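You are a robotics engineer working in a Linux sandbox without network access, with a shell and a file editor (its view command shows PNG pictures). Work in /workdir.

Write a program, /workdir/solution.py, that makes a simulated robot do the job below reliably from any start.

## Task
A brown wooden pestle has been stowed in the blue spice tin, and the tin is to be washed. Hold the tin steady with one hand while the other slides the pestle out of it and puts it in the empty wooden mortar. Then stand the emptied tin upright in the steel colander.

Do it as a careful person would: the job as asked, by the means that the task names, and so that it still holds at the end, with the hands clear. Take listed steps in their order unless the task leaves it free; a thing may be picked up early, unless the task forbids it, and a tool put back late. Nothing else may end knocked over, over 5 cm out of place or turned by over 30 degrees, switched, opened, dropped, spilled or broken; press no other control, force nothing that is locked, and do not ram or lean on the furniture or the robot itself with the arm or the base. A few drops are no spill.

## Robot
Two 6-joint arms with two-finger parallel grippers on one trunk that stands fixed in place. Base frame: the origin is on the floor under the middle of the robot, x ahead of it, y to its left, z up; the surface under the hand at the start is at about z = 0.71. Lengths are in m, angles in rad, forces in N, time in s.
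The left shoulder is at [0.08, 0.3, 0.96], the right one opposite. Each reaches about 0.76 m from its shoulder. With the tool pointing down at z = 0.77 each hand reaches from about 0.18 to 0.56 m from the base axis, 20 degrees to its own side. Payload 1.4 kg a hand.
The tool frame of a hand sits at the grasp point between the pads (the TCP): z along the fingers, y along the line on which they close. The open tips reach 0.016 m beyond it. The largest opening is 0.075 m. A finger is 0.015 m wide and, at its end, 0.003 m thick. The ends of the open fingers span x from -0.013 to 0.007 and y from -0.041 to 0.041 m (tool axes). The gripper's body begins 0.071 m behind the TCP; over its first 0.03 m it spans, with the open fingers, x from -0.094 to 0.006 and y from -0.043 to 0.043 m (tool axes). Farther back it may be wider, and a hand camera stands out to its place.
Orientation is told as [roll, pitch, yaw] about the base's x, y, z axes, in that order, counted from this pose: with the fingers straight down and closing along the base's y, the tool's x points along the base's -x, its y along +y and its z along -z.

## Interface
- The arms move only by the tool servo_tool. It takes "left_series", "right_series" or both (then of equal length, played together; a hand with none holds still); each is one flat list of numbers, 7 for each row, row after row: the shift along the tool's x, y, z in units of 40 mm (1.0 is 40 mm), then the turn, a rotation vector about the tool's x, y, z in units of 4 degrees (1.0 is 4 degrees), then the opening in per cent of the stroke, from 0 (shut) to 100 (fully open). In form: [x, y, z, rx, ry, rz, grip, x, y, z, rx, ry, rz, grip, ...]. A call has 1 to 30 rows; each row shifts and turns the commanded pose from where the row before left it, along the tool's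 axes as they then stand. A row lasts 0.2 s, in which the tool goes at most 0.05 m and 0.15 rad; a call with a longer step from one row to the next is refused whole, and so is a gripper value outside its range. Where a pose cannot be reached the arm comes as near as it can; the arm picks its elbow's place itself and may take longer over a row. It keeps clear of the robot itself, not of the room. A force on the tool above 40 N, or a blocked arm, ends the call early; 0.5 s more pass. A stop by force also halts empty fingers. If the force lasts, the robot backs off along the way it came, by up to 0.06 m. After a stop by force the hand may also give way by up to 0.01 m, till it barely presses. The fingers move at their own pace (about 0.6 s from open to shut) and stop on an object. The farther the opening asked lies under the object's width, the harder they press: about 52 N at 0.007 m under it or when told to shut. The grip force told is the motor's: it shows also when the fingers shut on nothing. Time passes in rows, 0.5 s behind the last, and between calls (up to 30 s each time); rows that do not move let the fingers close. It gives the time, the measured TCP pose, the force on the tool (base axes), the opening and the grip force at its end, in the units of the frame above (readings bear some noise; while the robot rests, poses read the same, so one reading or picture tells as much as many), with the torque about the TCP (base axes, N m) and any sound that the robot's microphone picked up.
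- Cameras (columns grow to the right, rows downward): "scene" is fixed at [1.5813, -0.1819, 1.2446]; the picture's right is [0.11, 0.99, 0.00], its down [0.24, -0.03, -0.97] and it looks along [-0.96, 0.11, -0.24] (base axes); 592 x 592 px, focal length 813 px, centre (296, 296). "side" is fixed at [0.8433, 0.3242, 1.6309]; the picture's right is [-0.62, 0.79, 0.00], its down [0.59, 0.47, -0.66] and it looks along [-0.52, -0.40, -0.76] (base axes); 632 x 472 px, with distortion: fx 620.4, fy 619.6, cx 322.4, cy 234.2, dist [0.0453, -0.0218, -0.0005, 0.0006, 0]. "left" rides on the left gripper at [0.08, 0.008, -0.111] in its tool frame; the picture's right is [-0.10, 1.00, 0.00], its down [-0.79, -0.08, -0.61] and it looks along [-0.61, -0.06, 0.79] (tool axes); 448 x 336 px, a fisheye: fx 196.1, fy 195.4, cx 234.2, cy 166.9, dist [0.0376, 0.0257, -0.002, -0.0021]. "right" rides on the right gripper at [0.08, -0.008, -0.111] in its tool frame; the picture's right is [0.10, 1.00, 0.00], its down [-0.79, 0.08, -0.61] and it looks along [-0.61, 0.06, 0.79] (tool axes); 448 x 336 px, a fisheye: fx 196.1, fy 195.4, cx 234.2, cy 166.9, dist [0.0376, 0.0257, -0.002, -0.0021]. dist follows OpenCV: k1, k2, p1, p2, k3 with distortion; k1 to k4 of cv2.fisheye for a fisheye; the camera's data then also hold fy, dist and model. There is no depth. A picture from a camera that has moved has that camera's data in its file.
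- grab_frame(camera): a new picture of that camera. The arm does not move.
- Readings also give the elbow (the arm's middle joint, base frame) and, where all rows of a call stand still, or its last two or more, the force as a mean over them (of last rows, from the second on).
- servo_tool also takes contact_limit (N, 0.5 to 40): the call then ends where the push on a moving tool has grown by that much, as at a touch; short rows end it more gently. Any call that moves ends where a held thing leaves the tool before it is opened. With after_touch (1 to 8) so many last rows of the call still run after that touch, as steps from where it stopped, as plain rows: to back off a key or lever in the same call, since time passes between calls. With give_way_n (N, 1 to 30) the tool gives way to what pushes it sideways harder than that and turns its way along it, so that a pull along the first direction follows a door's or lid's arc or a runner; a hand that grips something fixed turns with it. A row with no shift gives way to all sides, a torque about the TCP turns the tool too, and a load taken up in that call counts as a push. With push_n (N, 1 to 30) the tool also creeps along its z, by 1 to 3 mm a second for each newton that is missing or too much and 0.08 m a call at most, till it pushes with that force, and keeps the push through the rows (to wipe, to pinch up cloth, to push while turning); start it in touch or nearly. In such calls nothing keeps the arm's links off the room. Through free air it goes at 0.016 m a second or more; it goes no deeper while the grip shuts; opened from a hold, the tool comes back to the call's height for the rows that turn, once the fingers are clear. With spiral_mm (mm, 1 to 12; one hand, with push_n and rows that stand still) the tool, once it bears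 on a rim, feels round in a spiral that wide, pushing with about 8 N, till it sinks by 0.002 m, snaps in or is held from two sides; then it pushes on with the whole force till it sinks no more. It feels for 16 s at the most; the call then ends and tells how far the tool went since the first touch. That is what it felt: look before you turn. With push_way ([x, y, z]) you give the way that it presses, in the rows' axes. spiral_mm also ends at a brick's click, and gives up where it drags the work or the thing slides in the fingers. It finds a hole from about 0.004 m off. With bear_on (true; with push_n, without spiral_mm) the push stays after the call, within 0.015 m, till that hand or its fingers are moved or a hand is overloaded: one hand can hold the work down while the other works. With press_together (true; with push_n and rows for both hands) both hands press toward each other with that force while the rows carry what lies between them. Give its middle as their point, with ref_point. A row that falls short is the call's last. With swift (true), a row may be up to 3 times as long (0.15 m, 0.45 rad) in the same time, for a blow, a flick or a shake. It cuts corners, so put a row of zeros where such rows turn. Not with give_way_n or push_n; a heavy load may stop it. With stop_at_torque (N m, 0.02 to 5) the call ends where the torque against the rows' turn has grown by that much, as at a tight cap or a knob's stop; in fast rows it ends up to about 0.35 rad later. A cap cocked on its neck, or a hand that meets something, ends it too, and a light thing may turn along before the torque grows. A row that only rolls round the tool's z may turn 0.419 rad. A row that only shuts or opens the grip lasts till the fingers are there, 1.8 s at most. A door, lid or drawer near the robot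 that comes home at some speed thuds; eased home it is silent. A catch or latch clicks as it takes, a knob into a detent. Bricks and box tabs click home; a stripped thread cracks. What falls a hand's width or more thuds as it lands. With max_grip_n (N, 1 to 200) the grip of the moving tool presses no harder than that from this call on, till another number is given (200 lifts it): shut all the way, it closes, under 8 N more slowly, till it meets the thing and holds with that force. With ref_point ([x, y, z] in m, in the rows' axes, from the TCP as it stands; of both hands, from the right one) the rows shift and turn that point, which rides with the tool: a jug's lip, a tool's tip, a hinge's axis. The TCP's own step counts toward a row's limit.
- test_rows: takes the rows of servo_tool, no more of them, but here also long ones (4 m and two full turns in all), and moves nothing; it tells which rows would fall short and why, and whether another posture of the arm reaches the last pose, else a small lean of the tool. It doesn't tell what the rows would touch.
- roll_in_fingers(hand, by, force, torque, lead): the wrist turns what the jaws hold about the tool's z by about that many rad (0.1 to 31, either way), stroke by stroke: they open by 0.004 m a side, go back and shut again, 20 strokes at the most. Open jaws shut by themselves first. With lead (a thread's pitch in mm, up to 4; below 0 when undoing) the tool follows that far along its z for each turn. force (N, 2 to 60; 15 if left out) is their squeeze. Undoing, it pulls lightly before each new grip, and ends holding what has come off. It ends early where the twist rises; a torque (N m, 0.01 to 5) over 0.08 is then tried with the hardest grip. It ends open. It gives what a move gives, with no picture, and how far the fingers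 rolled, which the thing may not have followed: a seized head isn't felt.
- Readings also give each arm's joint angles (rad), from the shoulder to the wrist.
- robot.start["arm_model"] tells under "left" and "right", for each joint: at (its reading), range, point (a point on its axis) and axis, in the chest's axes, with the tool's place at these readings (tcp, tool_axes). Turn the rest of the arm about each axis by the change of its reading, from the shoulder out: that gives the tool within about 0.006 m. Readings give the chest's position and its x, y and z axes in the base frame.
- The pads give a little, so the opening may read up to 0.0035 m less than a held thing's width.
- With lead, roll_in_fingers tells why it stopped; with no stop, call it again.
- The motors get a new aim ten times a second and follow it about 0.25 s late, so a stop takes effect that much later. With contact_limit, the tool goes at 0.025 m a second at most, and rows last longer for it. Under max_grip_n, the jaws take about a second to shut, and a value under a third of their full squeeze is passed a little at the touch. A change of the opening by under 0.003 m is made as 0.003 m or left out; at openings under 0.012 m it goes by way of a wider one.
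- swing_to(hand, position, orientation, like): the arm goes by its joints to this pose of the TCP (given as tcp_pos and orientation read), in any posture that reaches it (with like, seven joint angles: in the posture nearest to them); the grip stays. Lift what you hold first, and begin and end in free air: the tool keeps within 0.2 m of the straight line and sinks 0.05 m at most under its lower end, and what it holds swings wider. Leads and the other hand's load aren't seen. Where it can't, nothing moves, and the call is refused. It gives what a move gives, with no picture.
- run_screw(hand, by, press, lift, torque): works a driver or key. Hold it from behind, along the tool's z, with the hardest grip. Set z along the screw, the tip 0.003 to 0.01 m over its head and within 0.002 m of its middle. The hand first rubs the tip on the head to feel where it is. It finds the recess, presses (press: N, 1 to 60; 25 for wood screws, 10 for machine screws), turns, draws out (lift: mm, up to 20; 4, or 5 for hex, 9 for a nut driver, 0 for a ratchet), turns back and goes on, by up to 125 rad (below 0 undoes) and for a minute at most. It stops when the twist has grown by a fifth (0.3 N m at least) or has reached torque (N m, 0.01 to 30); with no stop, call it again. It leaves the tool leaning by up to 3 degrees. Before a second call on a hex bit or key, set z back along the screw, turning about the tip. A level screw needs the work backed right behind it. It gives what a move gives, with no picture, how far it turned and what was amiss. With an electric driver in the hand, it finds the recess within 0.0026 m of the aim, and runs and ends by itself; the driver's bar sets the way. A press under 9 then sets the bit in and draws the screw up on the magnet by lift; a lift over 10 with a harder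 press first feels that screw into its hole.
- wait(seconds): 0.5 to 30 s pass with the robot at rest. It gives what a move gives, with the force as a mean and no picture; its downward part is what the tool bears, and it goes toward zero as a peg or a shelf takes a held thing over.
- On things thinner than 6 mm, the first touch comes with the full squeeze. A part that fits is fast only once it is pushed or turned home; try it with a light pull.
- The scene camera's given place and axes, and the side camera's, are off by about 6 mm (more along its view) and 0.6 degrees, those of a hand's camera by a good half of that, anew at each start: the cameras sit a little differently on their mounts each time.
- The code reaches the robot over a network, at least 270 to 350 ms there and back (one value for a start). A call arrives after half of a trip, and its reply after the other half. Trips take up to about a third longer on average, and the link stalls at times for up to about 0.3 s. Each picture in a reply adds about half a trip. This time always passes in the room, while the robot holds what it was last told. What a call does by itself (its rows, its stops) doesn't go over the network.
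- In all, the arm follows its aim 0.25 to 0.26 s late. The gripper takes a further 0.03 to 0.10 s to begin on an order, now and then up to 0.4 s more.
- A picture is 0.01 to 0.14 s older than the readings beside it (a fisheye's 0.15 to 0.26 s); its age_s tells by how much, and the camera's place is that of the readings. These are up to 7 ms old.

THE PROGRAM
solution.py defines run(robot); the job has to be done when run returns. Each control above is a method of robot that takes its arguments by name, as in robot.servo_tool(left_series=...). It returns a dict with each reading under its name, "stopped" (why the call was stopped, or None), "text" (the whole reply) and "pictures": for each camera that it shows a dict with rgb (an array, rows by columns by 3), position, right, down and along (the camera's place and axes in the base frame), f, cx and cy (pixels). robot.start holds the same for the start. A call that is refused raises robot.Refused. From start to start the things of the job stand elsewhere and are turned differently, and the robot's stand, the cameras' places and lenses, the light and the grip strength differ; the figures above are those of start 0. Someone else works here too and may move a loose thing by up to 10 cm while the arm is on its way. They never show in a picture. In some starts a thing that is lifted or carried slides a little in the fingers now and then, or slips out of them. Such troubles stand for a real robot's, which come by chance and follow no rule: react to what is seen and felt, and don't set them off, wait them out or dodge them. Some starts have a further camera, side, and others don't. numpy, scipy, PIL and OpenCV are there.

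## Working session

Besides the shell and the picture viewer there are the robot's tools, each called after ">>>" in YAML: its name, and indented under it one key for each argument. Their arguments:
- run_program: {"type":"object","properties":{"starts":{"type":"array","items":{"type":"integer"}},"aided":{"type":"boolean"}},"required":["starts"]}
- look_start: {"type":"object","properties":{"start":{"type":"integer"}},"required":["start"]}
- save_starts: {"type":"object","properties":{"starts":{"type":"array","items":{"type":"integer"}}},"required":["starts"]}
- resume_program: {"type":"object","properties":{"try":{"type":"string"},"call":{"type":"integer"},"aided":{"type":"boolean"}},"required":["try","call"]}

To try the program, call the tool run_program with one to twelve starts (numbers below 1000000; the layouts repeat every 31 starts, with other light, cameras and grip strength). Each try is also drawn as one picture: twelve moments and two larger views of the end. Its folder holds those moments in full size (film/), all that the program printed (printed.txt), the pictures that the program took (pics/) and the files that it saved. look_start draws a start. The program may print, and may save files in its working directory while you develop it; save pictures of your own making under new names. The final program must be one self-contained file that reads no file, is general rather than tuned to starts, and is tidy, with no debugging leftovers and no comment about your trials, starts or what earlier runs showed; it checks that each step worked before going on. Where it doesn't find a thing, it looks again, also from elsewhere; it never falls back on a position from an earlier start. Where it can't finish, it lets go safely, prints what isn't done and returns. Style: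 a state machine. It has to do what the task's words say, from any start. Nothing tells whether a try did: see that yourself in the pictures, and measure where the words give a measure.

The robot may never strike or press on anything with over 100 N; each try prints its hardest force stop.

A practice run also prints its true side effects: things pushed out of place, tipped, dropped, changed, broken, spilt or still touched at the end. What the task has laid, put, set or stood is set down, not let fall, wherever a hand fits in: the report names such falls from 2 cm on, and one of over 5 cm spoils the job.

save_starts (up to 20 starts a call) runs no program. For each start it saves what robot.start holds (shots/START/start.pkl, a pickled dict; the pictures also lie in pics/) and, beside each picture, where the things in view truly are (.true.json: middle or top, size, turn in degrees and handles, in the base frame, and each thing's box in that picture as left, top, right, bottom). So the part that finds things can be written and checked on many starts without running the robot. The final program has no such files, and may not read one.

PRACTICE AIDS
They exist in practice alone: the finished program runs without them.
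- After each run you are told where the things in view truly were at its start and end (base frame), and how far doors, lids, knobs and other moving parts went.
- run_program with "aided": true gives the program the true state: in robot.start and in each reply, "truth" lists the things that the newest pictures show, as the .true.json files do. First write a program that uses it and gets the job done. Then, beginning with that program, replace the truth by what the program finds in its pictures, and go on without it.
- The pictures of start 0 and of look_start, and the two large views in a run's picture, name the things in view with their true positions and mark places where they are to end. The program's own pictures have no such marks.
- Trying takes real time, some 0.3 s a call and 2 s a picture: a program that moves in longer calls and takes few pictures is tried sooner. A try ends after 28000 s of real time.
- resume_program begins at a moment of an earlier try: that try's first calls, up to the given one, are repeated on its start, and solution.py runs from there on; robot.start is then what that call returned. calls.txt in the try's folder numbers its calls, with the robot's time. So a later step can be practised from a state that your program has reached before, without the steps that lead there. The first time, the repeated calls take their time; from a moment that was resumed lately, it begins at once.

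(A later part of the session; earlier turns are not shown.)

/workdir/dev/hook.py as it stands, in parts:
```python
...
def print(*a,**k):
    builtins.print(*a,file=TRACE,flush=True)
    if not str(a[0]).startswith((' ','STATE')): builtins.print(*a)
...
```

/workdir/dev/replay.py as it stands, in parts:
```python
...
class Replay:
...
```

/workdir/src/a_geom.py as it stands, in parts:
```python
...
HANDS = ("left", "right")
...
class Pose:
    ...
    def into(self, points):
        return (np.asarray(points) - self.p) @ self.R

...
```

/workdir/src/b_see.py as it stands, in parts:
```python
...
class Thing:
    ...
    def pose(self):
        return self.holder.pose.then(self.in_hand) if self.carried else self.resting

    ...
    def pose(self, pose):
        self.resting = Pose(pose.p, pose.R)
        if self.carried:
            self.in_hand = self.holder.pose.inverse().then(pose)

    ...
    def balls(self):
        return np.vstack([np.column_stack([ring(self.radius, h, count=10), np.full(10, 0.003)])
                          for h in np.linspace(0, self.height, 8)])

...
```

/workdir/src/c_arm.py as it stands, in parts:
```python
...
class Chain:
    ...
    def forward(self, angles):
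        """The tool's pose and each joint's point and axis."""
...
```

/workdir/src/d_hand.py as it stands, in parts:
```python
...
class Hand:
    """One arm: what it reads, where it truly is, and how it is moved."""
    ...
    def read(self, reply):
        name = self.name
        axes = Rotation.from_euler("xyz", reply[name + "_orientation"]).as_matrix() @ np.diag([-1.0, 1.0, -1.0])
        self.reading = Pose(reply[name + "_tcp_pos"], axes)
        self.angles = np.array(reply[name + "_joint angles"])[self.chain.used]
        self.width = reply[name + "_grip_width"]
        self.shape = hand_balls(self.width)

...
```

```bash
cd /workdir; cat src/f_plan.py src/g_job.py
```

```text
# ---------------------------------------------------------------- planning

class Grip:
    """A way to take a thing: at a height along it, the fingers heading and pitched so (degrees)."""
    STANDOFF = 0.05

    def __init__(self, hand, thing, height, azimuth, pitch):
        self.hand, self.thing, self.height, self.azimuth, self.pitch = hand, thing, height, azimuth, pitch
        self.score = 0.0

    def pose(self, back=0.0, rise=0.0):
        R = pointing(self.azimuth, self.pitch)
        return Pose(self.thing.pose.out([0, 0, self.height]) - (back + 0.004) * R[:, 2] + rise * UP, R)

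    def check(self, scene):
        """Whether the hand reaches it. Notes the room that the hand has on its way in."""
        hand = self.hand
        self.angles = hand.solve(self.pose())
        if self.angles is None or hand.solve(self.pose(self.STANDOFF), self.angles) is None:
            return False
        shape = hand_balls(self.thing.opening)
        way = [placed(shape, self.pose(back)) for back in (0.0, self.STANDOFF)]
        self.balls = np.vstack([hand.chain.balls(self.angles), *way])
        above = [placed(shape, self.pose(self.STANDOFF, rise)) for rise in (0.03, 0.06)]
        self.room = scene.room(np.vstack([self.balls, *above]), ignoring=(self.thing, self.thing.vessel, scene.pestle))
        return self.room > 0.002


def draw_way(pestle, tin, tool, lean):
    """The poses of a hand, sitting at `tool` on the pestle, that slide it out of the tin. As less and less
    of it is inside, its top may lean toward the hand, by `lean` degrees in the end."""
    start, poses = pestle.pose, []
    back = np.cross(UP, start.R @ tool.R[:, 1])
    upright = turn(np.cross(start.axis, UP)) @ start.R
    for part in np.linspace(0.2, 1, 9):
        foot = tin.pose.out([0, 0, part * (tin.height + 0.035)])
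        inside = max(1e-3, tin.height - (foot[2] - tin.pose.p[2]))
        tilt = min(np.radians(lean) * part, np.arctan(0.009 / inside))
        poses.append(Pose(foot - back * inside * np.tan(tilt) / 2, turn(tilt * np.cross(UP, back)) @ upright).then(tool))
    return poses


def reaches(hand, poses, angles=None, margin=1.0):
    for pose in poses:
        angles = hand.solve(pose, angles, margin)
        if angles is None:
            return False
    return True


def raised(hand, pose, height):
    """Joint angles over the pose at that height; where that is too far, with the hand more in line with the arm."""
    above = pose.shifted(max(0.0, height - pose.p[2]) * UP)
    outward = hand.outward(pose.p)
    for ease in (0.0, 0.25, 0.5, 0.75, 1.0):
        angles = hand.solve(above.toward(Pose(above.p - 0.08 * level(outward), pointing(outward, 15)), ease), margin=0.5)
        if angles is not None:
            return angles
    return None


class Planner:
    """Chooses grips, places and ways that are in reach and keep clear of everything."""
    AMPLE = 0.025

    def __init__(self, robot, scene):
        self.robot, self.scene = robot, scene
        self.left, self.right = scene.hands

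    def other(self, hand):
        return self.right if hand is self.left else self.left

    def allowed(self, *grips):
        """Whether the robot lets its hands come this close to each other."""
        series = {}
        for grip in grips:
            poses = [grip.hand.pose, grip.pose(0.1, 0.1), grip.pose(0.05), grip.pose(-0.006)]
            series[grip.hand.name + "_series"] = [float(v) for a, b in zip(poses, poses[1:]) for v in row(a.inverse().then(b), OPEN)]
        return "would meet" not in self.robot.test_rows(**series)["text"]

    def holds(self):
        """Ways to hold the tin from the side, low enough to leave the pestle free."""
        tin, found = self.scene.tin, []
        for azimuth in range(-70, 41, 5):
            for height in (0.09, 0.1, 0.115, 0.13):
                grip = Grip(self.left, tin, height, azimuth, 14)
                if grip.check(self.scene):
                    found.append(grip)
        return found

    def pulls(self):
        """Ways to take the pestle's top from which it can be drawn out."""
        scene, found = self.scene, []
        for azimuth in range(0, 101, 10):
            for pitch in (25, 30, 35, 40, 45):
                for below in (0.032, 0.026, 0.02):
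                    grip = Grip(self.right, scene.pestle, scene.pestle.height - below, azimuth, pitch)
                    if grip.check(scene) and self.draw(scene.pestle.pose.inverse().then(grip.pose()), grip.angles, 1.0):
                        grip.score = 0.3 * below
                        found.append(grip)
        return found

    def draw(self, tool, angles, margin):
        for lean in (0, 10, 20, 30):
            way = draw_way(self.scene.pestle, self.scene.tin, tool, lean)
            if reaches(self.right, way[::-4], angles, margin):
                return way
        return None

    def hold(self):
        """The hold on the tin that leaves the most room to both hands."""
        pulls, pairs = self.pulls(), []
        for hold in self.holds():
            near = hold.balls[np.linalg.norm(hold.balls[:, :3] - hold.pose().p, axis=1) < 0.3]
            rooms = [min(hold.room, pull.room, apart(near, pull.balls), self.AMPLE) + pull.score for pull in pulls]
            pairs += [(rooms[i] + 0.1 * min(hold.room, 0.04), hold, pulls[i]) for i in np.argsort(rooms)[::-1][:3]]
        for _, hold, pull in sorted(pairs, key=lambda pair: -pair[0])[:40]:
            if apart(hold.balls, pull.balls) > 0.003 and self.allowed(hold, pull):
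                return hold
        raise Trouble("the two hands cannot both get at the tin and the pestle")

    def pull(self):
        """The best grip on the pestle beside the hand that holds the tin."""
        holder = self.left.balls()
        pulls = [(min(pull.room, apart(holder, pull.balls), self.AMPLE), pull) for pull in self.pulls()]
        for room, pull in sorted(pulls, key=lambda pair: -pair[0] - pair[1].score)[:40]:
            if room > 0.002 and self.allowed(pull):
                return pull
        raise Trouble("the right hand cannot get at the pestle")

    def best_place(self, thing, options, rise):
        """Of the options (foot, azimuth, lean, score) for a carried thing, the best that the hand can come down to."""
        hand, best = thing.holder, (-1.0, None)
        other = self.other(hand).balls()
        for foot, azimuth, lean, score in options:
            pose = thing.hand_for(foot, azimuth, lean)
            angles = hand.solve(pose)
            if angles is not None and reaches(hand, [pose.shifted(rise * UP), pose.shifted(-0.03 * pose.axis + 0.03 * UP)], angles):
                balls = hand.balls(angles)
                room = min(self.scene.room(balls), apart(balls, other) - 0.03)
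                if room > 0.003:
                    best = max(best, (min(room, 0.04) + score, (azimuth, lean)), key=lambda pair: pair[0])
        return best[1]

    def carry_grips(self):
        """Ways to take the standing tin that are high and steep enough for the colander, the best first."""
        scene, hand, found = self.scene, self.left, []
        floor = scene.colander.pose.out([0, 0, scene.colander.floor])
        for azimuth in range(-70, 41, 10):
            for pitch, height in ((45, 0.125), (40, 0.128), (35, 0.133), (30, 0.14)):
                grip = Grip(hand, scene.tin, height, azimuth, pitch)
                if grip.check(scene) and reaches(hand, [grip.pose(0.0, 0.035)], grip.angles):
                    there = [Pose(floor + height * UP, pointing(a, pitch)) for a in range(-40, 41, 20)]
                    if any(reaches(hand, [pose, pose.shifted(0.125 * UP)]) for pose in there):
                        grip.score = min(grip.room, 0.03) + 0.001 * pitch - 1e-4 * abs(azimuth - hand.outward(scene.tin.pose.p))
                        found.append(grip)
        return sorted(found, key=lambda grip: -grip.score)

    def route(self, hand, goal):
        """Joint angles on a way to the goal that keeps well clear of everything, but for its two ends."""
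        start = hand.pose
        load = hand.holds.balls() if hand.holds and hand.holds.carried else None
        other = self.other(hand).balls()

        def room(angles):
            balls = hand.balls(angles)
            if load is not None:
                balls = np.vstack([balls, placed(load, hand.true(hand.chain.forward(angles)[0]).then(hand.holds.in_hand))])
            return min(self.scene.room(balls), apart(balls, other) - 0.01)

        last = hand.solve(goal, margin=0.3)
        if last is None:
            raise Trouble(f"the {hand.name} hand cannot reach {np.round(goal.p, 2)}")
        ways, best, park = [[]], (-1.0, None), hand.solve(hand.park)
        for height in (0.94, 1.0, 1.06, 1.12):
            first, second = raised(hand, start, height), raised(hand, goal, height)
            ways += [[first], [second], [first, second], [first, park], [park, second]]
        ends = [(start.p, room(hand.angles)), (goal.p, room(last))]
        for postures in ways:
            if any(angles is None for angles in postures):
                continue
            path = hand.sweep([*postures, last], 0.02 if hand.holds else 0.03)
            spare = 0.0
            for angles in path:
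                at = hand.true(hand.chain.forward(angles)[0]).p
                needed = min(0.035, *(gap - 0.002 + 0.35 * np.linalg.norm(at - end) for end, gap in ends))
                spare = min(spare, room(angles) - needed)
                if spare < best[0]:
                    break
            if spare == 0.0:
                return path
            best = max(best, (spare, path), key=lambda pair: pair[0])
        if best[0] < -0.02:
            raise Trouble(f"the {hand.name} hand has no free way to {np.round(goal.p, 2)}")
        return best[1]


# ---------------------------------------------------------------- the job

class Job:
    """The state machine: each state does one step, checks it and returns the next state."""

    def __init__(self, robot):
        self.robot = robot
        self.left, self.right = hands = [Hand(robot, name) for name in HANDS]
        self.scene = Scene(robot, hands)
        self.plan = Planner(robot, self.scene)
        self.tin, self.pestle, self.mortar, self.colander = self.scene.things

    # ---- moves that the states share

    def run_along(self, hand, path):
        stopped = hand.follow(path)
        if hand.holds and hand.width < 1.6 * hand.holds.radius:
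            raise Trouble(f"the {hand.holds.name} slipped out of the {hand.name} hand")
        if stopped:
            raise Trouble(f"the {hand.name} hand was stopped: {stopped}")

    def travel(self, hand, goal):
        self.run_along(hand, self.plan.route(hand, goal))

    def move(self, hand, *goals, pace=0.01):
        self.run_along(hand, hand.line(goals, pace))

    def take(self, grip, perch):
        """Comes down from `perch` (m) above the grip, closing in on the thing by sight, and grips it."""
        hand, thing = grip.hand, grip.thing
        planned = thing.pose.p
        hand.grip(thing.opening)
        self.travel(hand, grip.pose(grip.STANDOFF, perch))
        steps = [(grip.STANDOFF, rise) for rise in (0.06, 0.0) if rise < perch] + [(0.026, 0.0), (0.0, 0.0)]
        for back, rise in steps:
            self.scene.look(hand)
            if np.linalg.norm(thing.pose.p - planned) > 0.02 or thing.seen < 0.2:
                raise Trouble(f"the {thing.name} is not where it was")
            self.move(hand, grip.pose(back, rise))
        for _ in range(3):
            self.scene.look(hand)
            if (abs(hand.pose.into(grip.pose().p)) < [0.005, 0.003, 0.004]).all():
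                break
            self.move(hand, grip.pose())
        hand.grip(0.0, max_grip_n=thing.squeeze)
        if not -0.011 < hand.width - 2 * thing.radius < 0.006:
            raise Trouble(f"the {hand.name} hand missed the {thing.name}")
        hand.holds, thing.holder = thing, hand
        self.scene.look(hand)

    def lower(self, thing, place, vessel, rise):
        """Lowers a carried thing by sight until it touches, and lets go. place() gives the hand's pose there."""
        hand = thing.holder
        for height in (rise, 0.06, 0.018):
            self.scene.look(hand)
            off = place().p - hand.pose.p
            if np.hypot(off[0], off[1]) > 0.03:
                raise Trouble(f"the place for the {thing.name} is not where it was")
            self.move(hand, place().shifted(height * UP))
        self.scene.look(hand)
        for _ in range(4):
            hand.follow(hand.line([place().shifted(-0.012 * UP)], 0.004), contact_limit=5)
            if hand.pose.p[2] < place().p[2] + 0.008:
                break
        thing.stand(thing.pose, vessel)
        self.let_go(hand)

    def let_go(self, hand):
        hand.grip(OPEN)
        hand.holds.holder = hand.holds = None

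    def withdraw(self, hand):
        """Takes an empty hand back from whatever is between its fingers, and out of the way."""
        if span(hand.pose, hand.park) < 0.03:
            return
        if self.scene.room(hand.balls()) < 0.035:
            back = hand.pose.shifted(-0.055 * hand.pose.axis)
            ways = [back, back.shifted(0.03 * UP), hand.pose.shifted(0.06 * UP)]
            self.move(hand, *[way for way in ways if reaches(hand, [way], hand.angles, 0.2)][:1])
        self.travel(hand, hand.park)

    # ---- states

    def survey(self):
        missing = self.scene.survey()
        if missing:
            raise Trouble("not found: " + ", ".join(missing))
        return self.hold_tin

    def hold_tin(self):
        self.withdraw(self.right)
        self.take(self.plan.hold(), 0.13)
        return self.grip_pestle

    def grip_pestle(self):
        self.take(self.plan.pull(), 0.04)
        return self.draw_pestle

    def draw_pestle(self):
        self.pestle.lift()
        way = self.plan.draw(self.pestle.in_hand.inverse(), self.right.angles, 0.3)
        if way is None:
            raise Trouble("the right hand cannot draw the pestle out")
        self.move(self.right, *way, pace=0.012)
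        self.pestle.vessel = None
        self.scene.look(self.right)
        return self.place_pestle

    def place_pestle(self):
        pestle, mortar, hand, rise = self.pestle, self.mortar, self.right, 0.115

        def foot(lean):
            return mortar.pose.out([0, 0, mortar.floor + 0.004]) - 0.023 * unit(lean)

        options = [(foot(level(azimuth + 180 + side)), azimuth, 38 * level(azimuth + 180 + side), -1e-4 * abs(side))
                   for azimuth in range(-40, 91, 10) for side in (0, -30, 30, -60, 60, -90, 90)
                   if level(azimuth + 180 + side)[0] < 0.1]
        choice = self.plan.best_place(pestle, options, rise)
        if choice is None:
            raise Trouble("the right hand cannot reach into the mortar")

        def place():
            return pestle.hand_for(foot(choice[1]), *choice)

        self.travel(hand, place().shifted(rise * UP))
        self.lower(pestle, place, mortar, rise)
        self.move(hand, hand.pose.shifted(-0.03 * hand.pose.axis + 0.03 * UP), hand.pose.shifted(-0.03 * hand.pose.axis + 0.08 * UP))
        self.travel(hand, hand.park)
        self.scene.look(hand)
        return self.regrip_tin

    def regrip_tin(self):
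        hand = self.left
        grips = self.plan.carry_grips()
        if not grips:
            raise Trouble("the left hand cannot take the tin from above")
        self.let_go(hand)
        self.move(hand, hand.pose.shifted(-0.05 * hand.pose.axis))
        self.take(grips[0], 0.02)
        return self.place_tin

    def place_tin(self):
        tin, colander, hand, rise = self.tin, self.colander, self.left, 0.125
        tin.lift()
        self.move(hand, hand.pose.shifted(0.035 * UP))

        def foot():
            return colander.pose.out([0, 0, colander.floor])

        straight = hand.outward(foot())
        choice = self.plan.best_place(tin, [(foot(), a, np.zeros(3), -1e-4 * abs(a - straight)) for a in range(-60, 61, 10)], rise)
        if choice is None:
            raise Trouble("the left hand cannot reach into the colander")

        def place():
            return tin.hand_for(foot(), *choice)

        self.travel(hand, place().shifted(rise * UP))
        self.lower(tin, place, colander, rise)
        self.withdraw(hand)
        self.scene.look(hand)
        return None

    def work(self):
        state = self.survey
        while state:
            state = state()
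```

```bash
cd /workdir/dev; for f in b.sh build.sh hook.py spy.py replay.py lib.py plan1.py sub.py; do echo "=== $f"; cat $f; done; ls ../runs
```

```text
=== b.sh
#!/bin/bash
cd /workdir; cat src/[a-y]_*.py dev/spy.py dev/hook.py "$@" > solution.py
=== build.sh
#!/bin/bash
cd /workdir; cat src/[a-y]_*.py "$@" > solution.py
=== hook.py

import time,traceback,builtins
TRACE=open('trace.txt','w')
def print(*a,**k):
    builtins.print(*a,file=TRACE,flush=True)
    if not str(a[0]).startswith((' ','STATE')): builtins.print(*a)
NAMES={'tin':'anise tin','pestle':'wooden pestle','mortar':'wooden mortar','colander':'colander'}
SPY=[None]; SNAP=[]
def _truth(t):
    for x in SPY[0].truth or []:
        if x['name']==NAMES[t.name]: return x
_refine=Scene.refine
def refine(self,views):
    SNAP.append(dict(n=len(LOG),cams=list(views),things={t.name:(t.pose and (t.pose.p,t.pose.R),t.loose,t.hidden) for t in self.things},
        bodies={n:(v.body.p,v.body.R,v.body.spread,v.mount.p,v.mount.R) for n,v in views.items()},balls=np.vstack([h.balls() for h in self.hands])))
    _refine(self,views); out=[]
    SNAP[-1]['after']=dict(things={t.name:t.pose and (t.pose.p,t.pose.R) for t in self.things},bodies={n:(v.body.p,v.body.R) for n,v in views.items()})
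    for t in self.things:
        if not t.pose: continue
        x=_truth(t); c=t.pose.out([0,0,t.height/2])
        s='%s %.2f'%(t.name[:3],t.seen)
        if x: s+=' e%s'%(np.round(1000*(c-x['centre'])).astype(int).tolist())+(' t%.0f/%d'%(t.pose.tilt,x['tilt']) if t.name in('tin','pestle') else '')
        else: s+=' %s t%.0f'%(np.round(1000*c).astype(int).tolist(),t.pose.tilt)
        if t.carried: s+=' ih%s'%np.round(1000*t.in_hand.into(np.zeros(3))).astype(int).tolist()
        out.append(s)
    print('  #%d look'%(len(LOG)-1),' | '.join(out),*['%s%s%s'%(h.name[0],np.round(1000*h.error.p).astype(int).tolist(),dg(h.error.R).tolist()) for h in self.hands if h.name in views])
Scene.refine=refine
_follow=Hand.follow
def follow(self,path,**o):
    st=_follow(self,path,**o); G=self.true(self.chain.forward(path[-1])[0]); r=LOG[-1][2]
    print('  #%d %s n%d at'%(len(LOG)-1,self.name[0],len(path)),np.round(self.pose.p,3),'miss',mm(G.into(self.pose.p)),dg(G.R.T@self.pose.R),'F',r[self.name+'_wrist_force'],'w',self.width,st or '')
    return st
Hand.follow=follow
_take=Job.take
def take(self,g,*a,**k):
    print(' take',g.thing.name,g.hand.name,'h',round(g.height,3),'az',g.azimuth,'pitch',g.pitch,'room',mm(g.room)); _take(self,g,*a,**k); print(' took',g.hand.width,LOG[-4][2].get(g.hand.name+'_grasp_force'))
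Job.take=take
_bp=Planner.best_place
def bp(self,*a,**k):
    r=_bp(self,*a,**k); print(' place',r); return r
Planner.best_place=bp
for _n in [n for n in vars(Job) if n in('survey','hold_tin','grip_pestle','draw_pestle','place_pestle','regrip_tin','take_tin','place_tin','bring_tin','recover','finish','fetch_pestle','give_up','assess','raise_tin')]:
    def _w(n,f):
        def g(self):
            print('STATE',n,'#%d'%(len(LOG)-1),'cpu %.0f'%time.process_time()); return f(self)
        g.__name__=n; setattr(Job,n,g)
    _w(_n,getattr(Job,_n))
def run(robot):
    robot=Spy(robot); SPY[0]=robot
    try: Job(robot).work()
    except Trouble as e: print('TROUBLE #%d'%(len(LOG)-1),e)
    except Exception: print(traceback.format_exc()[-700:])
    finally: pickle.dump(LOG,open('log.pkl','wb')); pickle.dump(SNAP,open('snap.pkl','wb'))
import sys
=== spy.py

import pickle
LOG=[]
class Spy:
    def __init__(s,r): s.r=r; s.start=r.start; s.Refused=r.Refused; s.truth=r.start.get('truth'); LOG.append(('start',{},r.start))
    def __getattr__(s,n):
        f=getattr(s.r,n)
        def g(**k):
            r=f(**k); LOG.append((n,k,r)); s.truth=r.get('truth',s.truth); return r
        return g
    def true(s,n):
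        for t in s.truth or []:
            if n in t['name'] and 'lid' not in t['name']: return t['centre'],t['tilt']
def mm(v): return np.round(np.asarray(v)*1000,1)
def dg(R): return np.round(np.degrees(turn_of(R)),1)
def run_exp(robot):
    robot=Spy(robot)
    try: exp(robot)
    finally: pickle.dump(LOG,open('log.pkl','wb'))
=== replay.py
from lib import *
class End(BaseException): pass
class Replay:
    class Refused(Exception): pass
    def __init__(s,run):
        s.L=pickle.load(open(glob.glob('/workdir/runs/%s*/log.pkl'%run)[0],'rb')); s.start=s.L[0][2]; s.i=0; s.stop=10**9
    def __getattr__(s,n):
        def g(**k):
            if n=='test_rows' and (s.i+1>=len(s.L) or s.L[s.i+1][0]!=n): return {'text':'every row is in reach'}
            s.i+=1
            while s.i<len(s.L) and s.L[s.i][0]=='test_rows' and n!='test_rows': s.i+=1
            if s.i>=len(s.L) or s.i>s.stop: raise End()
            if s.L[s.i][0]!=n: print('replay differs at',s.i,s.L[s.i][0],n); raise End()
            return s.L[s.i][2]
        return g
def truth(L,i,name):
    for j in range(i,-1,-1):
        for x in L[j][2].get('truth') or []:
            if x['name']==name: return x
def snapviews(run,n):
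    """views and sightings of the look that ended with call n, as fitted"""
    d=glob.glob('/workdir/runs/%s*/'%run)[0]; L=pickle.load(open(d+'log.pkl','rb')); S=[s for s in pickle.load(open(d+'snap.pkl','rb')) if s['n']==n+1][-1]
    V={}
    for j,c in enumerate(S['cams']):
        pic=L[n-len(S['cams'])+1+j][2]['pictures'][c]; b=S['bodies'][c]
        V[c]=View(pic,Body(Pose(*S['after']['bodies'][c]),0,0),Pose(b[3],b[4])); V[c].hide_behind(S['balls'])
    T={};sights=[]
    for t in(Tin(),Pestle(),Mortar(),Colander()):
        if S['after']['things'][t.name] is None: continue
        t.pose=Pose(*S['after']['things'][t.name]); t.hidden=S['things'][t.name][2]; T[t.name]=t
        for v in V.values():
            s=Sighting(v,t,Body(t.pose,0,0)); s.measure(3); sights.append(s)
    return V,T,sights,L
=== lib.py
import glob,sys
sys.path.insert(0,'/workdir/dev')
for f in sorted(glob.glob('/workdir/src/[a-y]_*.py')): exec(compile(open(f).read(),f,'exec'))
from cam import start; from mont import mont
import pickle,time
R0=np.diag([-1.,1,-1])
def rpose(r,h): return Pose(r[h+'_tcp_pos'],Rotation.from_euler('xyz',r[h+'_orientation']).as_matrix()@R0)
def cpose(c): return Pose(c['position'],Rotation.from_matrix(np.column_stack([c['right'],c['down'],c['along']])).as_matrix())
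def draw(view,sights,k=2,box=None):
    im=cv2.resize(view.lens['rgb'][...,::-1],None,fx=k,fy=k,interpolation=cv2.INTER_CUBIC)
    if view.screen is not None:
        m=cv2.resize((view.screen<5).astype(np.uint8),None,fx=k,fy=k,interpolation=cv2.INTER_NEAREST)
        cv2.drawContours(im,cv2.findContours(m,cv2.RETR_LIST,cv2.CHAIN_APPROX_SIMPLE)[0],-1,(255,0,255),1)
    for s in sights:
        if s.view is not view or not s.count: continue
        for p in view.project(s.body.out(s.points)): cv2.circle(im,tuple(((p+.5)*k-.5).astype(int).tolist()),1,(0,255,0),-1)
        for p,w in zip(s.edges,s.weights):
            if w>0.3: cv2.circle(im,tuple(((p+.5)*k-.5).astype(int).tolist()),1,(0,255,255),-1)
    if box is not None: im=im[box[1]*k:box[3]*k,box[0]*k:box[2]*k]
    return im
=== plan1.py
from lib import *
class Fake:
    def __init__(s,d): s.start=d
    def grab_frame(s,camera): return s.start
    def test_rows(s,**k): return {'text':'every row'}
for s in map(int,sys.argv[1:]):
    d,th=start(s); J=Job(Fake(d)); t=time.time(); miss=J.scene.survey(); t1=time.time()
    try:
        g=J.plan.hold(); t2=time.time(); path=J.plan.route(J.left,g.pose(0.05,0.13)); t3=time.time()
        J.left.angles=g.angles; J.left.reading=J.left.chain.forward(g.angles)[0]; J.left.shape=hand_balls(0.07)
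        p=J.plan.pull(); cg=J.plan.carry_grips()
        print(s,miss,[round(x.seen,2) for x in J.scene.things],'hold',g.azimuth,g.height,round(g.room*1000),'pull',p.azimuth,p.pitch,round(0.224-p.height,3),round(1000*apart(J.left.balls(),p.balls)),'route',len(path),
          'carry',[(c.azimuth,c.pitch,round(1000*c.room)) for c in cg[:1]],'t %.1f %.1f %.1f'%(t1-t,t2-t1,t3-t2),flush=True)
    except Trouble as e: print(s,e)
=== sub.py
def sub(f,*pairs):
    f='/workdir/src/'+f; s=open(f).read()
    for a,b in pairs:
        assert s.count(a)>=1,(f,a)
        s=s.replace(a,b)
    open(f,'w').write(s)
def between(f,a,b,new):
    f='/workdir/src/'+f; s=open(f).read(); i=s.index(a); j=s.index(b,i) if b else len(s)
    open(f,'w').write(s[:i]+new+s[j:])
003_start0
004_start1
005_start19
006_start1
006_start3
007_start0
008_start0
009_start0
009_start1
009_start10
009_start15
009_start2
009_start6
010_start11
010_start12
010_start13
010_start14
010_start17
010_start2
010_start3
010_start4
010_start5
010_start6
010_start7
010_start9
```

View /workdir/start0/pics/000_scene.png

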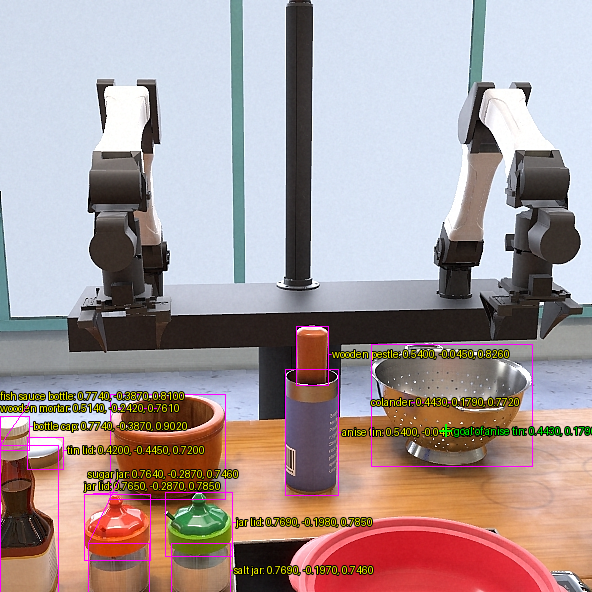

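```bash
cd /workdir; ls runs/010_start4 runs/010_start4/film; for s in 4 7 9; do echo == $s; cut -c1-260 runs/010_start$s/trace.txt | tail -22; done
```

```text
runs/010_start4:
calls.txt
film
film.png
log.pkl
pics
printed.txt
snap.pkl
solution.py
trace.txt

runs/010_start4/film:
00_0s.png
01_0s.png
02_13s.png
03_20s.png
04_20s.png
05_28s.png
06_32s.png
07_39s.png
08_48s.png
09_49s.png
10_56s.png
11_59s.png
== 4
  #8 l n22 at [ 0.513 -0.025  0.943] miss [ 0.5 -2.7 -3.1] [0.4 0.4 0.2] F [-0.8, -0.6, 1.6] w 0.075 
  #11 look tin 0.65 e[2, 1, 0] t0/0 | pes 0.71 e[-2, 0, -4] t4/0 | mor 0.74 e[3, 5, 1] | col 0.69 e[3, -1, -2] l[15, 4, -4][-3.0, -1.0, 3.1]
  #12 l n8 at [ 0.515 -0.017  0.872] miss [0.3 3.2 2.4] [-0.3 -0.1  0.1] F [1.3, -1.2, 0.5] w 0.075 
  #15 look tin 0.67 e[3, 2, 0] t0/0 | pes 0.74 e[-1, 0, -3] t4/0 | mor 0.74 e[4, 5, 1] | col 0.59 e[3, -1, -2] l[8, 2, -4][-2.9, 1.2, 3.4]
  #16 l n6 at [ 0.515 -0.02   0.812] miss [ 1.6  0.7 -0.1] [-0.   0.1  0.4] F [-2.5, 0.6, 3.3] w 0.075 
  #19 look tin 0.70 e[3, 2, 0] t0/0 | pes 0.70 e[-3, 0, -6] t4/0 | mor 0.75 e[4, 5, 1] | col 0.54 e[3, -1, -2] l[-2, -3, -3][-2.1, -0.0, 1.4]
  #20 l n4 at [ 0.538 -0.014  0.809] miss [-1.8 -3.7 -0.5] [ 0.4 -0.3 -0.4] F [-5.4, 5.7, 2.3] w 0.075 
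  #23 look tin 0.65 e[3, 1, 0] t0/0 | pes 0.66 e[-3, 0, -7] t4/0 | mor 0.75 e[4, 5, 1] | col 0.55 e[3, -1, -2] l[-2, -2, -3][-1.7, -0.6, 1.3]
  #24 l n3 at [ 0.557 -0.     0.801] miss [ 0.5  0.9 -1.2] [0.1 0.3 0.1] F [-3.9, 4.0, 0.3] w 0.075 
  #27 look tin 0.67 e[2, 1, 0] t0/0 | pes 0.70 e[-3, 0, -7] t4/0 | mor 0.74 e[4, 5, 1] | col 0.55 e[3, -1, -2] l[0, 0, -4][-1.7, -0.9, 0.8]
  #31 look tin 0.69 e[2, 1, 0] t0/0 | pes 0.70 e[-3, 0, -7] t3/0 | mor 0.75 e[3, 5, 1] | col 0.57 e[3, -1, -2] l[0, 0, -5][-1.5, -0.9, 0.6]
 took 0.0663 16.3
STATE grip_pestle #31 cpu 12
 take pestle right h 0.204 az 60 pitch 45 room 94.6
  #34 r n15 at [ 0.545 -0.031  0.987] miss [ 0.9 -1.   2.2] [-0.2  0.2  0.3] F [-10.0, -5.0, -3.3] w 0.065 
  #37 look tin 0.65 e[3, 1, 0] t0/0 | pes 0.77 e[-1, 0, -6] t3/0 | mor 0.74 e[4, 5, 1] | col 0.59 e[3, -1, -2] r[7, -7, -12][-1.8, 2.3, 1.7]
  #38 r n4 at [ 0.545 -0.033  0.949] miss [ 2.4 -1.8 -0.6] [0.4 0.5 0.3] F [3.1, 0.8, 2.7] w 0.065 
  #41 look tin 0.62 e[3, 1, 0] t0/0 | pes 0.70 e[-1, 1, -6] t3/0 | mor 0.74 e[4, 5, 1] | col 0.62 e[3, -1, -2] r[6, -6, -13][-1.9, 2.1, 1.7]
  #42 r n3 at [ 0.551 -0.016  0.934] miss [-0.1  2.  -0.9] [-0.3 -0.2  0.1] F [-4.5, -2.6, -0.8] w 0.065 
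  #45 look tin 0.65 e[3, 1, 0] t0/0 | pes 0.69 e[-1, 1, -6] t3/0 | mor 0.74 e[4, 5, 1] | col 0.62 e[3, -1, -2] r[6, -6, -12][-2.1, 2.0, 1.6]
  #46 r n3 at [ 0.555 -0.012  0.927] miss [  0.6   0.7 -18.8] [0.  0.  0.2] F [-5.3, -3.0, -1.5] w 0.065 row 2 (row 2: the arm would meet the other arm; short by 0.009 m and 0.0 rad)
TROUBLE #46 the right hand was stopped: row 2 (row 2: the arm would meet the other arm; short by 0.009 m and 0.0 rad)
== 7
  #16 l n7 at [ 0.585 -0.008  0.811] miss [2.1 3.2 1.5] [-0.   0.1  0.3] F [-4.6, 5.6, 4.3] w 0.0751 
  #19 look tin 0.65 e[0, 2, 0] t0/0 | pes 0.54 e[0, 4, -5] t0/0 | mor 0.53 e[3, 5, 0] | col 0.50 e[1, 0, -2] l[5, 7, 5][0.2, 4.0, -0.0]
  #20 l n3 at [ 0.609 -0.006  0.809] miss [-1.6 -1.4  1. ] [ 0.  -0.2 -0.2] F [-5.5, 4.1, 4.2] w 0.0751 
  #23 look tin 0.63 e[0, 2, 0] t0/0 | pes 0.55 e[-1, 4, -6] t1/0 | mor 0.52 e[3, 5, 0] | col 0.51 e[1, 0, -2] l[3, 5, 3][0.1, 3.2, -0.4]
  #24 l n3 at [0.632 0.001 0.801] miss [-0.4 -0.6 -0.6] [-0.1 -0.1 -0.3] F [0.1, -0.3, -0.8] w 0.0751 
  #27 look tin 0.64 e[0, 2, 0] t0/0 | pes 0.66 e[-1, 4, -6] t1/0 | mor 0.52 e[4, 6, 0] | col 0.53 e[1, 0, -2] l[2, 5, -8][1.0, 2.0, -1.3]
  #28 l n2 at [0.629 0.002 0.791] miss [10.1  0.9  0.3] [0.1 0.5 0.9] F [-0.1, 0.5, -2.8] w 0.0751 
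  #31 look tin 0.63 e[0, 2, 0] t0/0 | pes 0.63 e[-1, 3, -6] t1/0 | mor 0.52 e[4, 6, 0] | col 0.53 e[1, 0, -2] l[2, 5, -9][1.1, 1.4, -1.9]
  #32 l n2 at [0.632 0.001 0.805] miss [-4.1 -0.9 -1. ] [ 0.2 -0.1 -0.3] F [-1.3, 0.4, -2.2] w 0.0751 
  #35 look tin 0.65 e[0, 2, 0] t0/0 | pes 0.63 e[-1, 4, -6] t1/0 | mor 0.50 e[3, 6, 0] | col 0.52 e[1, 0, -2] l[1, 5, -9][1.1, 1.2, -1.9]
  #39 look tin 0.66 e[0, 2, 0] t0/0 | pes 0.62 e[-1, 5, -6] t2/0 | mor 0.50 e[3, 6, 0] | col 0.52 e[1, 0, -2] l[1, 4, -9][1.3, 1.1, -2.1]
 took 0.0681 16.5
STATE grip_pestle #39 cpu 13
 take pestle right h 0.204 az 50 pitch 45 room 109.3
  #42 r n17 at [ 0.618 -0.03   0.989] miss [-0.9 -6.2  3.4] [0.3 0.  0.5] F [-1.2, 0.1, -0.6] w 0.065 
  #45 look tin 0.60 e[-1, 2, 0] t0/0 | pes 0.48 e[-2, 5, -6] t2/0 | mor 0.46 e[4, 6, 0] | col 0.44 e[1, 0, -2] r[12, 6, -12][2.0, 4.2, 4.7]
  #46 r n4 at [ 0.609 -0.027  0.953] miss [-1.5  2.4 -2.6] [-0.4 -0.  -0.3] F [8.9, 3.7, 2.3] w 0.065 
  #49 look tin 0.59 e[-1, 2, 0] t0/0 | pes 0.55 e[-2, 5, -5] t2/0 | mor 0.49 e[3, 6, 0] | col 0.48 e[1, 0, -2] r[12, -2, -18][1.1, 4.6, 5.1]
  #50 r n3 at [ 0.622 -0.015  0.931] miss [ 2.5 -0.4  1.8] [ 0.3  0.2 -0.3] F [-5.9, -4.2, -0.9] w 0.065 
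  #53 look tin 0.59 e[0, 2, 0] t0/0 | pes 0.61 e[-1, 5, -4] t2/0 | mor 0.48 e[4, 6, 0] | col 0.46 e[1, 0, -2] r[9, -3, -22][1.0, 4.8, 5.0]
  #54 r n3 at [ 0.625 -0.01   0.924] miss [  4.3   0.2 -14.7] [ 0.1  0.3 -0.1] F [-9.3, -4.8, -1.8] w 0.065 row 2 (row 2: the arm would meet the other arm; short by 0.006 m and 0.0 rad)
TROUBLE #54 the right hand was stopped: row 2 (row 2: the arm would meet the other arm; short by 0.006 m and 0.0 rad)
== 9
  #15 look tin 0.70 e[3, -4, 0] t0/0 | pes 0.71 e[3, -2, -4] t1/0 | mor 0.57 e[3, -5, 1] | col 0.40 e[5, -3, -2] l[-1, -8, 15][-3.2, 1.1, 1.1]
  #16 l n7 at [ 0.624 -0.011  0.811] miss [ 2.8 -2.4 -2.8] [0.5 0.2 0.3] F [-7.5, 5.6, 5.5] w 0.075 
  #19 look tin 0.66 e[3, -4, 0] t0/0 | pes 0.66 e[3, -2, -5] t1/0 | mor 0.57 e[3, -5, 1] | col 0.47 e[6, -4, -2] l[-6, -7, 16][-2.6, 1.2, 1.3]
  #20 l n4 at [ 0.652 -0.004  0.809] miss [-2.3  2.2  1.5] [-0.3 -0.4 -0.4] F [-6.3, 3.7, 2.4] w 0.075 
  #23 look tin 0.63 e[3, -4, 0] t0/0 | pes 0.71 e[3, -2, -5] t1/0 | mor 0.55 e[3, -5, 1] | col 0.45 e[6, -4, -2] l[-8, -10, 15][-2.4, 1.0, 0.9]
  #24 l n3 at [ 0.676 -0.004  0.802] miss [-1.3 -0.2  0.9] [ 0.  -0.1 -0.1] F [-8.6, 5.4, 3.6] w 0.075 
  #27 look tin 0.69 e[3, -4, 0] t0/0 | pes 0.73 e[3, -2, -5] t1/0 | mor 0.56 e[3, -6, 1] | col 0.42 e[5, -3, -2] l[-8, -11, 5][-3.1, -1.5, 0.6]
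  #28 l n2 at [ 0.673 -0.003  0.791] miss [10.5  1.1  0.3] [0.2 0.8 0.4] F [0.2, -0.7, -2.7] w 0.075 
  #31 look tin 0.69 e[3, -4, 0] t0/0 | pes 0.76 e[4, -2, -5] t1/0 | mor 0.56 e[3, -6, 1] | col 0.40 e[6, -3, -2] l[-8, -11, 4][-2.8, -2.2, 0.5]
  #32 l n2 at [ 0.678 -0.005  0.808] miss [-7.1 -1.3  1.1] [-0.2 -0.5 -0.6] F [8.4, -4.4, -5.4] w 0.075 
  #35 look tin 0.65 e[3, -4, 0] t0/0 | pes 0.75 e[3, -2, -5] t1/0 | mor 0.55 e[3, -6, 1] | col 0.46 e[5, -3, -2] l[-8, -11, 6][-2.2, -1.9, 0.4]
  #36 l n2 at [ 0.675 -0.005  0.802] miss [-1.1 -0.3 -0.5] [ 0.2 -0.1  0.1] F [2.4, -2.1, 1.1] w 0.075 
  #40 look tin 0.69 e[3, -4, 0] t0/0 | pes 0.73 e[3, -2, -5] t1/0 | mor 0.56 e[3, -6, 1] | col 0.41 e[5, -3, -2] l[-8, -11, 4][-2.8, -2.3, 0.4]
 took 0.0712 17.7
STATE grip_pestle #40 cpu 8
 take pestle right h 0.204 az 40 pitch 35 room 108.0
  #43 r n17 at [ 0.644 -0.031  0.979] miss [4.6 2.6 2.3] [-0.3  0.6  0.3] F [-14.3, -4.8, -2.8] w 0.065 
  #46 look tin 0.60 e[3, -4, 0] t0/0 | pes 0.75 e[3, -2, -5] t2/0 | mor 0.52 e[3, -6, 1] | col 0.50 e[6, -4, -2] r[6, -3, -9][-1.7, 0.3, -1.3]
  #47 r n3 at [ 0.648 -0.032  0.95 ] miss [-5.5 -0.5 -1.6] [ 0.2 -0.1  0. ] F [-2.7, 0.4, 1.0] w 0.065 
  #50 look tin 0.58 e[3, -4, 0] t0/0 | pes 0.79 e[4, -2, -5] t1/0 | mor 0.53 e[3, -6, 1] | col 0.47 e[6, -4, -2] r[4, -1, -11][-1.8, 0.6, -1.1]
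  #51 r n3 at [ 0.647 -0.03   0.948] miss [ -3.5   1.6 -24.7] [-0.   0.3 -0.2] F [-2.2, -0.2, 1.6] w 0.065 row 1 (row 1: the arm would meet the other arm; short by 0.008 m and 0.0 rad)
TROUBLE #51 the right hand was stopped: row 1 (row 1: the arm would meet the other arm; short by 0.008 m and 0.0 rad)
```

```bash
cd /workdir/dev; cat > x4.py <<'E'
from replay import *
for s in (4,7,9,6,3,12,14,2,11,5,13,17):
    L=pickle.load(open('/workdir/runs/010_start%d/log.pkl'%s,'rb'))
    for i,(n,k,r) in enumerate(L):
        if n=='test_rows': print(s,i,list(k),{a:b for a,b in r.items() if a not in('text',)} if s==4 else '',r['text'][:420].replace('\n',' // '))
E
python x4.py; grep -h "take " ../runs/0{09,10}_*/trace.txt | grep -v "tin left h 0.12[58]"
```

```text
4 6 ['left_series', 'right_series'] {'stopped': None, 'every row is in reach': '', 'truth': [{'name': 'anise tin', 'centre': [0.56, 0.0, 0.79], 'size': [0.072, 0.072, 0.16], 'yaw': -90.0, 'tilt': 0, 'foot_top_z': [0.71, 0.87]}, {'name': 'wooden pestle', 'centre': [0.56, 0.0, 0.826], 'size': [0.046, 0.045, 0.224], 'yaw': -90.0, 'tilt': 0, 'foot_top_z': [0.714, 0.938]}, {'name': 'wooden mortar', 'centre': [0.601, -0.299, 0.761], 'size': [0.156, 0.152, 0.103], 'yaw': -128.0, 'tilt': 0, 'foot_top_z': [0.71, 0.813]}, {'name': 'colander', 'centre': [0.477, 0.236, 0.772], 'size': [0.3, 0.236, 0.125], 'yaw': 104.0, 'tilt': 0, 'foot_top_z': [0.71, 0.835], 'handles': [[0.441, 0.379, 0.831], [0.513, 0.093, 0.831]]}, {'name': 'tin lid', 'centre': [0.44, -0.4, 0.72], 'size': [0.082, 0.082, 0.02], 'yaw': -90.0, 'tilt': 0, 'foot_top_z': [0.71, 0.73]}], 'pictures': {}} every row is in reach
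4 32 ['right_series'] {'stopped': None, 'every row is in reach': '', 'truth': [{'name': 'anise tin', 'centre': [0.56, 0.001, 0.79], 'size': [0.072, 0.072, 0.16], 'yaw': -90.0, 'tilt': 0, 'foot_top_z': [0.71, 0.87]}, {'name': 'wooden pestle', 'centre': [0.56, 0.001, 0.826], 'size': [0.046, 0.045, 0.224], 'yaw': -90.0, 'tilt': 0, 'foot_top_z': [0.714, 0.938]}, {'name': 'wooden mortar', 'centre': [0.601, -0.299, 0.761], 'size': [0.156, 0.152, 0.103], 'yaw': -128.0, 'tilt': 0, 'foot_top_z': [0.71, 0.813]}, {'name': 'colander', 'centre': [0.477, 0.236, 0.772], 'size': [0.3, 0.236, 0.125], 'yaw': 104.0, 'tilt': 0, 'foot_top_z': [0.71, 0.835], 'handles': [[0.441, 0.379, 0.831], [0.513, 0.093, 0.831]]}, {'name': 'jar lid', 'centre': [0.788, -0.153, 0.785], 'size': [0.074, 0.069, 0.071], 'yaw': -80.0, 'tilt': 0, 'foot_top_z': [0.749, 0.82]}, {'name': 'salt jar', 'centre': [0.788, -0.152, 0.746], 'size': [0.065, 0.064, 0.072], 'yaw': -80.0, 'tilt': 0, 'foot_top_z': [0.71, 0.782]}, {'name': 'jar lid', 'centre': [0.784, -0.242, 0.785], 'size': [0.074, 0.069, 0.071], 'yaw': -20.0, 'tilt': 0, 'foot_top_z': [0.749, 0.82]}, {'name': 'sugar jar', 'centre': [0.783, -0.242, 0.746], 'size': [0.065, 0.064, 0.072], 'yaw': -20.0, 'tilt': 0, 'foot_top_z': [0.71, 0.782]}, {'name': 'tin lid', 'centre': [0.44, -0.4, 0.72], 'size': [0.082, 0.082, 0.02], 'yaw': -90.0, 'tilt': 0, 'foot_top_z': [0.71, 0.73]}, {'name': 'fish sauce bottle', 'centre': [0.793, -0.342, 0.81], 'size': [0.069, 0.069, 0.2], 'yaw': -90.0, 'tilt': 0, 'foot_top_z': [0.71, 0.91]}, {'name': 'bottle cap', 'centre': [0.793, -0.342, 0.902], 'size': [0.032, 0.032, 0.024], 'yaw': -90.0, 'tilt': 0, 'foot_top_z': [0.89, 0.914]}], 'pictures': {}} every row is in reach
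7 6 ['left_series', 'right_series']  right hand would fall short: row 1, 2, 3 (row 1: the arm can't take that pose from this posture; short by 0.041 m and 0.07 rad; no clear posture reaches the last pose from here; it does with the tool turned by [0.192, -0.175, 0.017] rad about the base axes)
7 40 ['right_series']  right hand would fall short: row 1, 2, 3 (row 1: the arm can't take that pose from this posture; short by 0.037 m and 0.07 rad; no clear posture reaches the last pose from here; it does with the tool turned by [0.192, -0.175, 0.017] rad about the base axes)
9 6 ['left_series', 'right_series']  every row is in reach
9 41 ['right_series']  every row is in reach
6 6 ['left_series', 'right_series']  every row is in reach
6 41 ['right_series']  every row is in reach
3 6 ['left_series', 'right_series']  every row is in reach
3 32 ['right_series']  every row is in reach
12 6 ['left_series', 'right_series']  every row is in reach
12 40 ['right_series']  right hand would fall short: row 2, 3 (row 2: the arm would meet the other arm; short by 0.032 m and 0.0 rad; another posture of the arm reaches the last pose)
12 41 ['right_series']  right hand would fall short: row 1 (row 1: the arm can't take that pose from this posture; short by 0.016 m and 0.035 rad; another posture of the arm reaches the last pose)
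14 6 ['left_series', 'right_series']  every row is in reach
14 32 ['right_series']  every row is in reach
2 6 ['left_series', 'right_series']  every row is in reach
2 32 ['right_series']  every row is in reach
11 6 ['left_series', 'right_series']  every row is in reach
11 32 ['right_series']  every row is in reach
5 6 ['left_series', 'right_series']  every row is in reach
5 40 ['right_series']  every row is in reach
13 6 ['left_series', 'right_series']  left hand would fall short: row 3 (row 3: the arm would meet the other arm; short by 0.007 m and 0.0 rad; another posture of the arm reaches the last pose)
13 7 ['left_series', 'right_series']  every row is in reach
13 41 ['right_series']  every row is in reach
17 6 ['left_series', 'right_series']  every row is in reach
17 32 ['right_series']  right hand would fall short: row 2, 3 (row 2: the arm would meet the other arm; short by 0.017 m and 0.0 rad; another posture of the arm reaches the last pose)
17 33 ['right_series']  right hand would fall short: row 2, 3 (row 2: the arm would meet the other arm; short by 0.006 m and 0.0 rad; another posture of the arm reaches the last pose)
17 34 ['right_series']  every row is in reach
 take tin left h 0.09 az 25 pitch 14 room 16.5
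 take pestle right h 0.204 az 70 pitch 40 room 78.6
 take tin left h 0.09 az 15 pitch 14 room 18.4
 take pestle right h 0.204 az 50 pitch 45 room 193.6
 take tin left h 0.09 az 15 pitch 14 room 18.4
 take pestle right h 0.204 az 50 pitch 45 room 111.4
 take tin left h 0.09 az 15 pitch 14 room 18.4
 take pestle right h 0.204 az 50 pitch 40 room 89.2
 take tin left h 0.09 az 5 pitch 14 room 18.4
 take pestle right h 0.204 az 40 pitch 45 room 114.0
 take tin left h 0.09 az 25 pitch 14 room 18.4
 take pestle right h 0.204 az 70 pitch 30 room 89.2
 take tin left h 0.09 az 0 pitch 14 room 18.4
 take pestle right h 0.204 az 30 pitch 35 room 82.3
 take tin left h 0.133 az -20 pitch 35 room 34.2
 take tin left h 0.09 az 25 pitch 14 room 18.4
 take pestle right h 0.204 az 60 pitch 45 room 94.6
 take tin left h 0.09 az 20 pitch 14 room 18.4
 take pestle right h 0.204 az 50 pitch 40 room 107.9
 take tin left h 0.09 az 0 pitch 14 room 18.4
 take pestle right h 0.198 az 30 pitch 45 room 108.6
 take tin left h 0.09 az 15 pitch 14 room 18.4
 take pestle right h 0.204 az 50 pitch 45 room 109.3
 take tin left h 0.09 az 5 pitch 14 room 18.4
 take pestle right h 0.204 az 40 pitch 35 room 108.0grep: ../runs/009_*/trace.txt: No such file or directory
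```

```bash
cd /workdir/dev; cat > x4.py <<'E'
from replay import *
for s,i in ((4,46),(7,54),(9,51)):
    R=Replay('010_start%d'%s); L=R.L
    H=[Hand(R,n) for n in HANDS]
    for h in H: h.read(L[i][2])
    a,b=H[0].balls(),H[1].balls()
    D=cdist(a[:,:3],b[:,:3])-a[:,3:]-b[:,3]; i,j=np.unravel_index(D.argmin(),D.shape)
    print(s,D.min().round(4),H[0].pose.into(a[i,:3]).round(3),a[i,3],H[1].pose.into(b[j,:3]).round(3),b[j,3])
    na=len(H[0].chain.balls(H[0].angles)); nb=len(H[1].chain.balls(H[1].angles))
    print('  arm-arm',D[:na,:nb].min().round(3),'armL-handR',D[:na,nb:].min().round(3),'handL-armR',D[na:,:nb].min().round(3))
    print(H[0].pose.into(H[0].chain.forward(H[0].angles)[1]).round(3))
E
python x4.py
```

```text
4 0.0098 [-0.078 -0.019 -0.167] 0.04 [ 0.088  0.007 -0.119] 0.016
  arm-arm 0.128 armL-handR 0.01 handL-armR 0.113
[[-0.016  0.479 -0.354]
 [-0.058  0.461 -0.357]
 [-0.204  0.248 -0.306]
 [-0.077  0.058 -0.198]
 [-0.078 -0.019 -0.167]
 [-0.044  0.    -0.131]]
7 0.0034 [-0.082 -0.014 -0.166] 0.04 [ 0.088  0.007 -0.119] 0.016
  arm-arm 0.121 armL-handR 0.003 handL-armR 0.109
[[-0.014  0.453 -0.472]
 [-0.056  0.435 -0.47 ]
 [-0.175  0.229 -0.357]
 [-0.065  0.056 -0.21 ]
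 [-0.082 -0.014 -0.166]
 [-0.045 -0.    -0.131]]
9 0.0158 [-0.1  -0.   -0.16] 0.036 [-0.002  0.041 -0.03 ] 0.008431372549019609
  arm-arm 0.139 armL-handR 0.029 handL-armR 0.129
[[ 0.057  0.345 -0.606]
 [ 0.012  0.334 -0.602]
 [-0.114  0.183 -0.427]
 [-0.052  0.043 -0.226]
 [-0.083 -0.007 -0.166]
 [-0.044 -0.    -0.131]]
```

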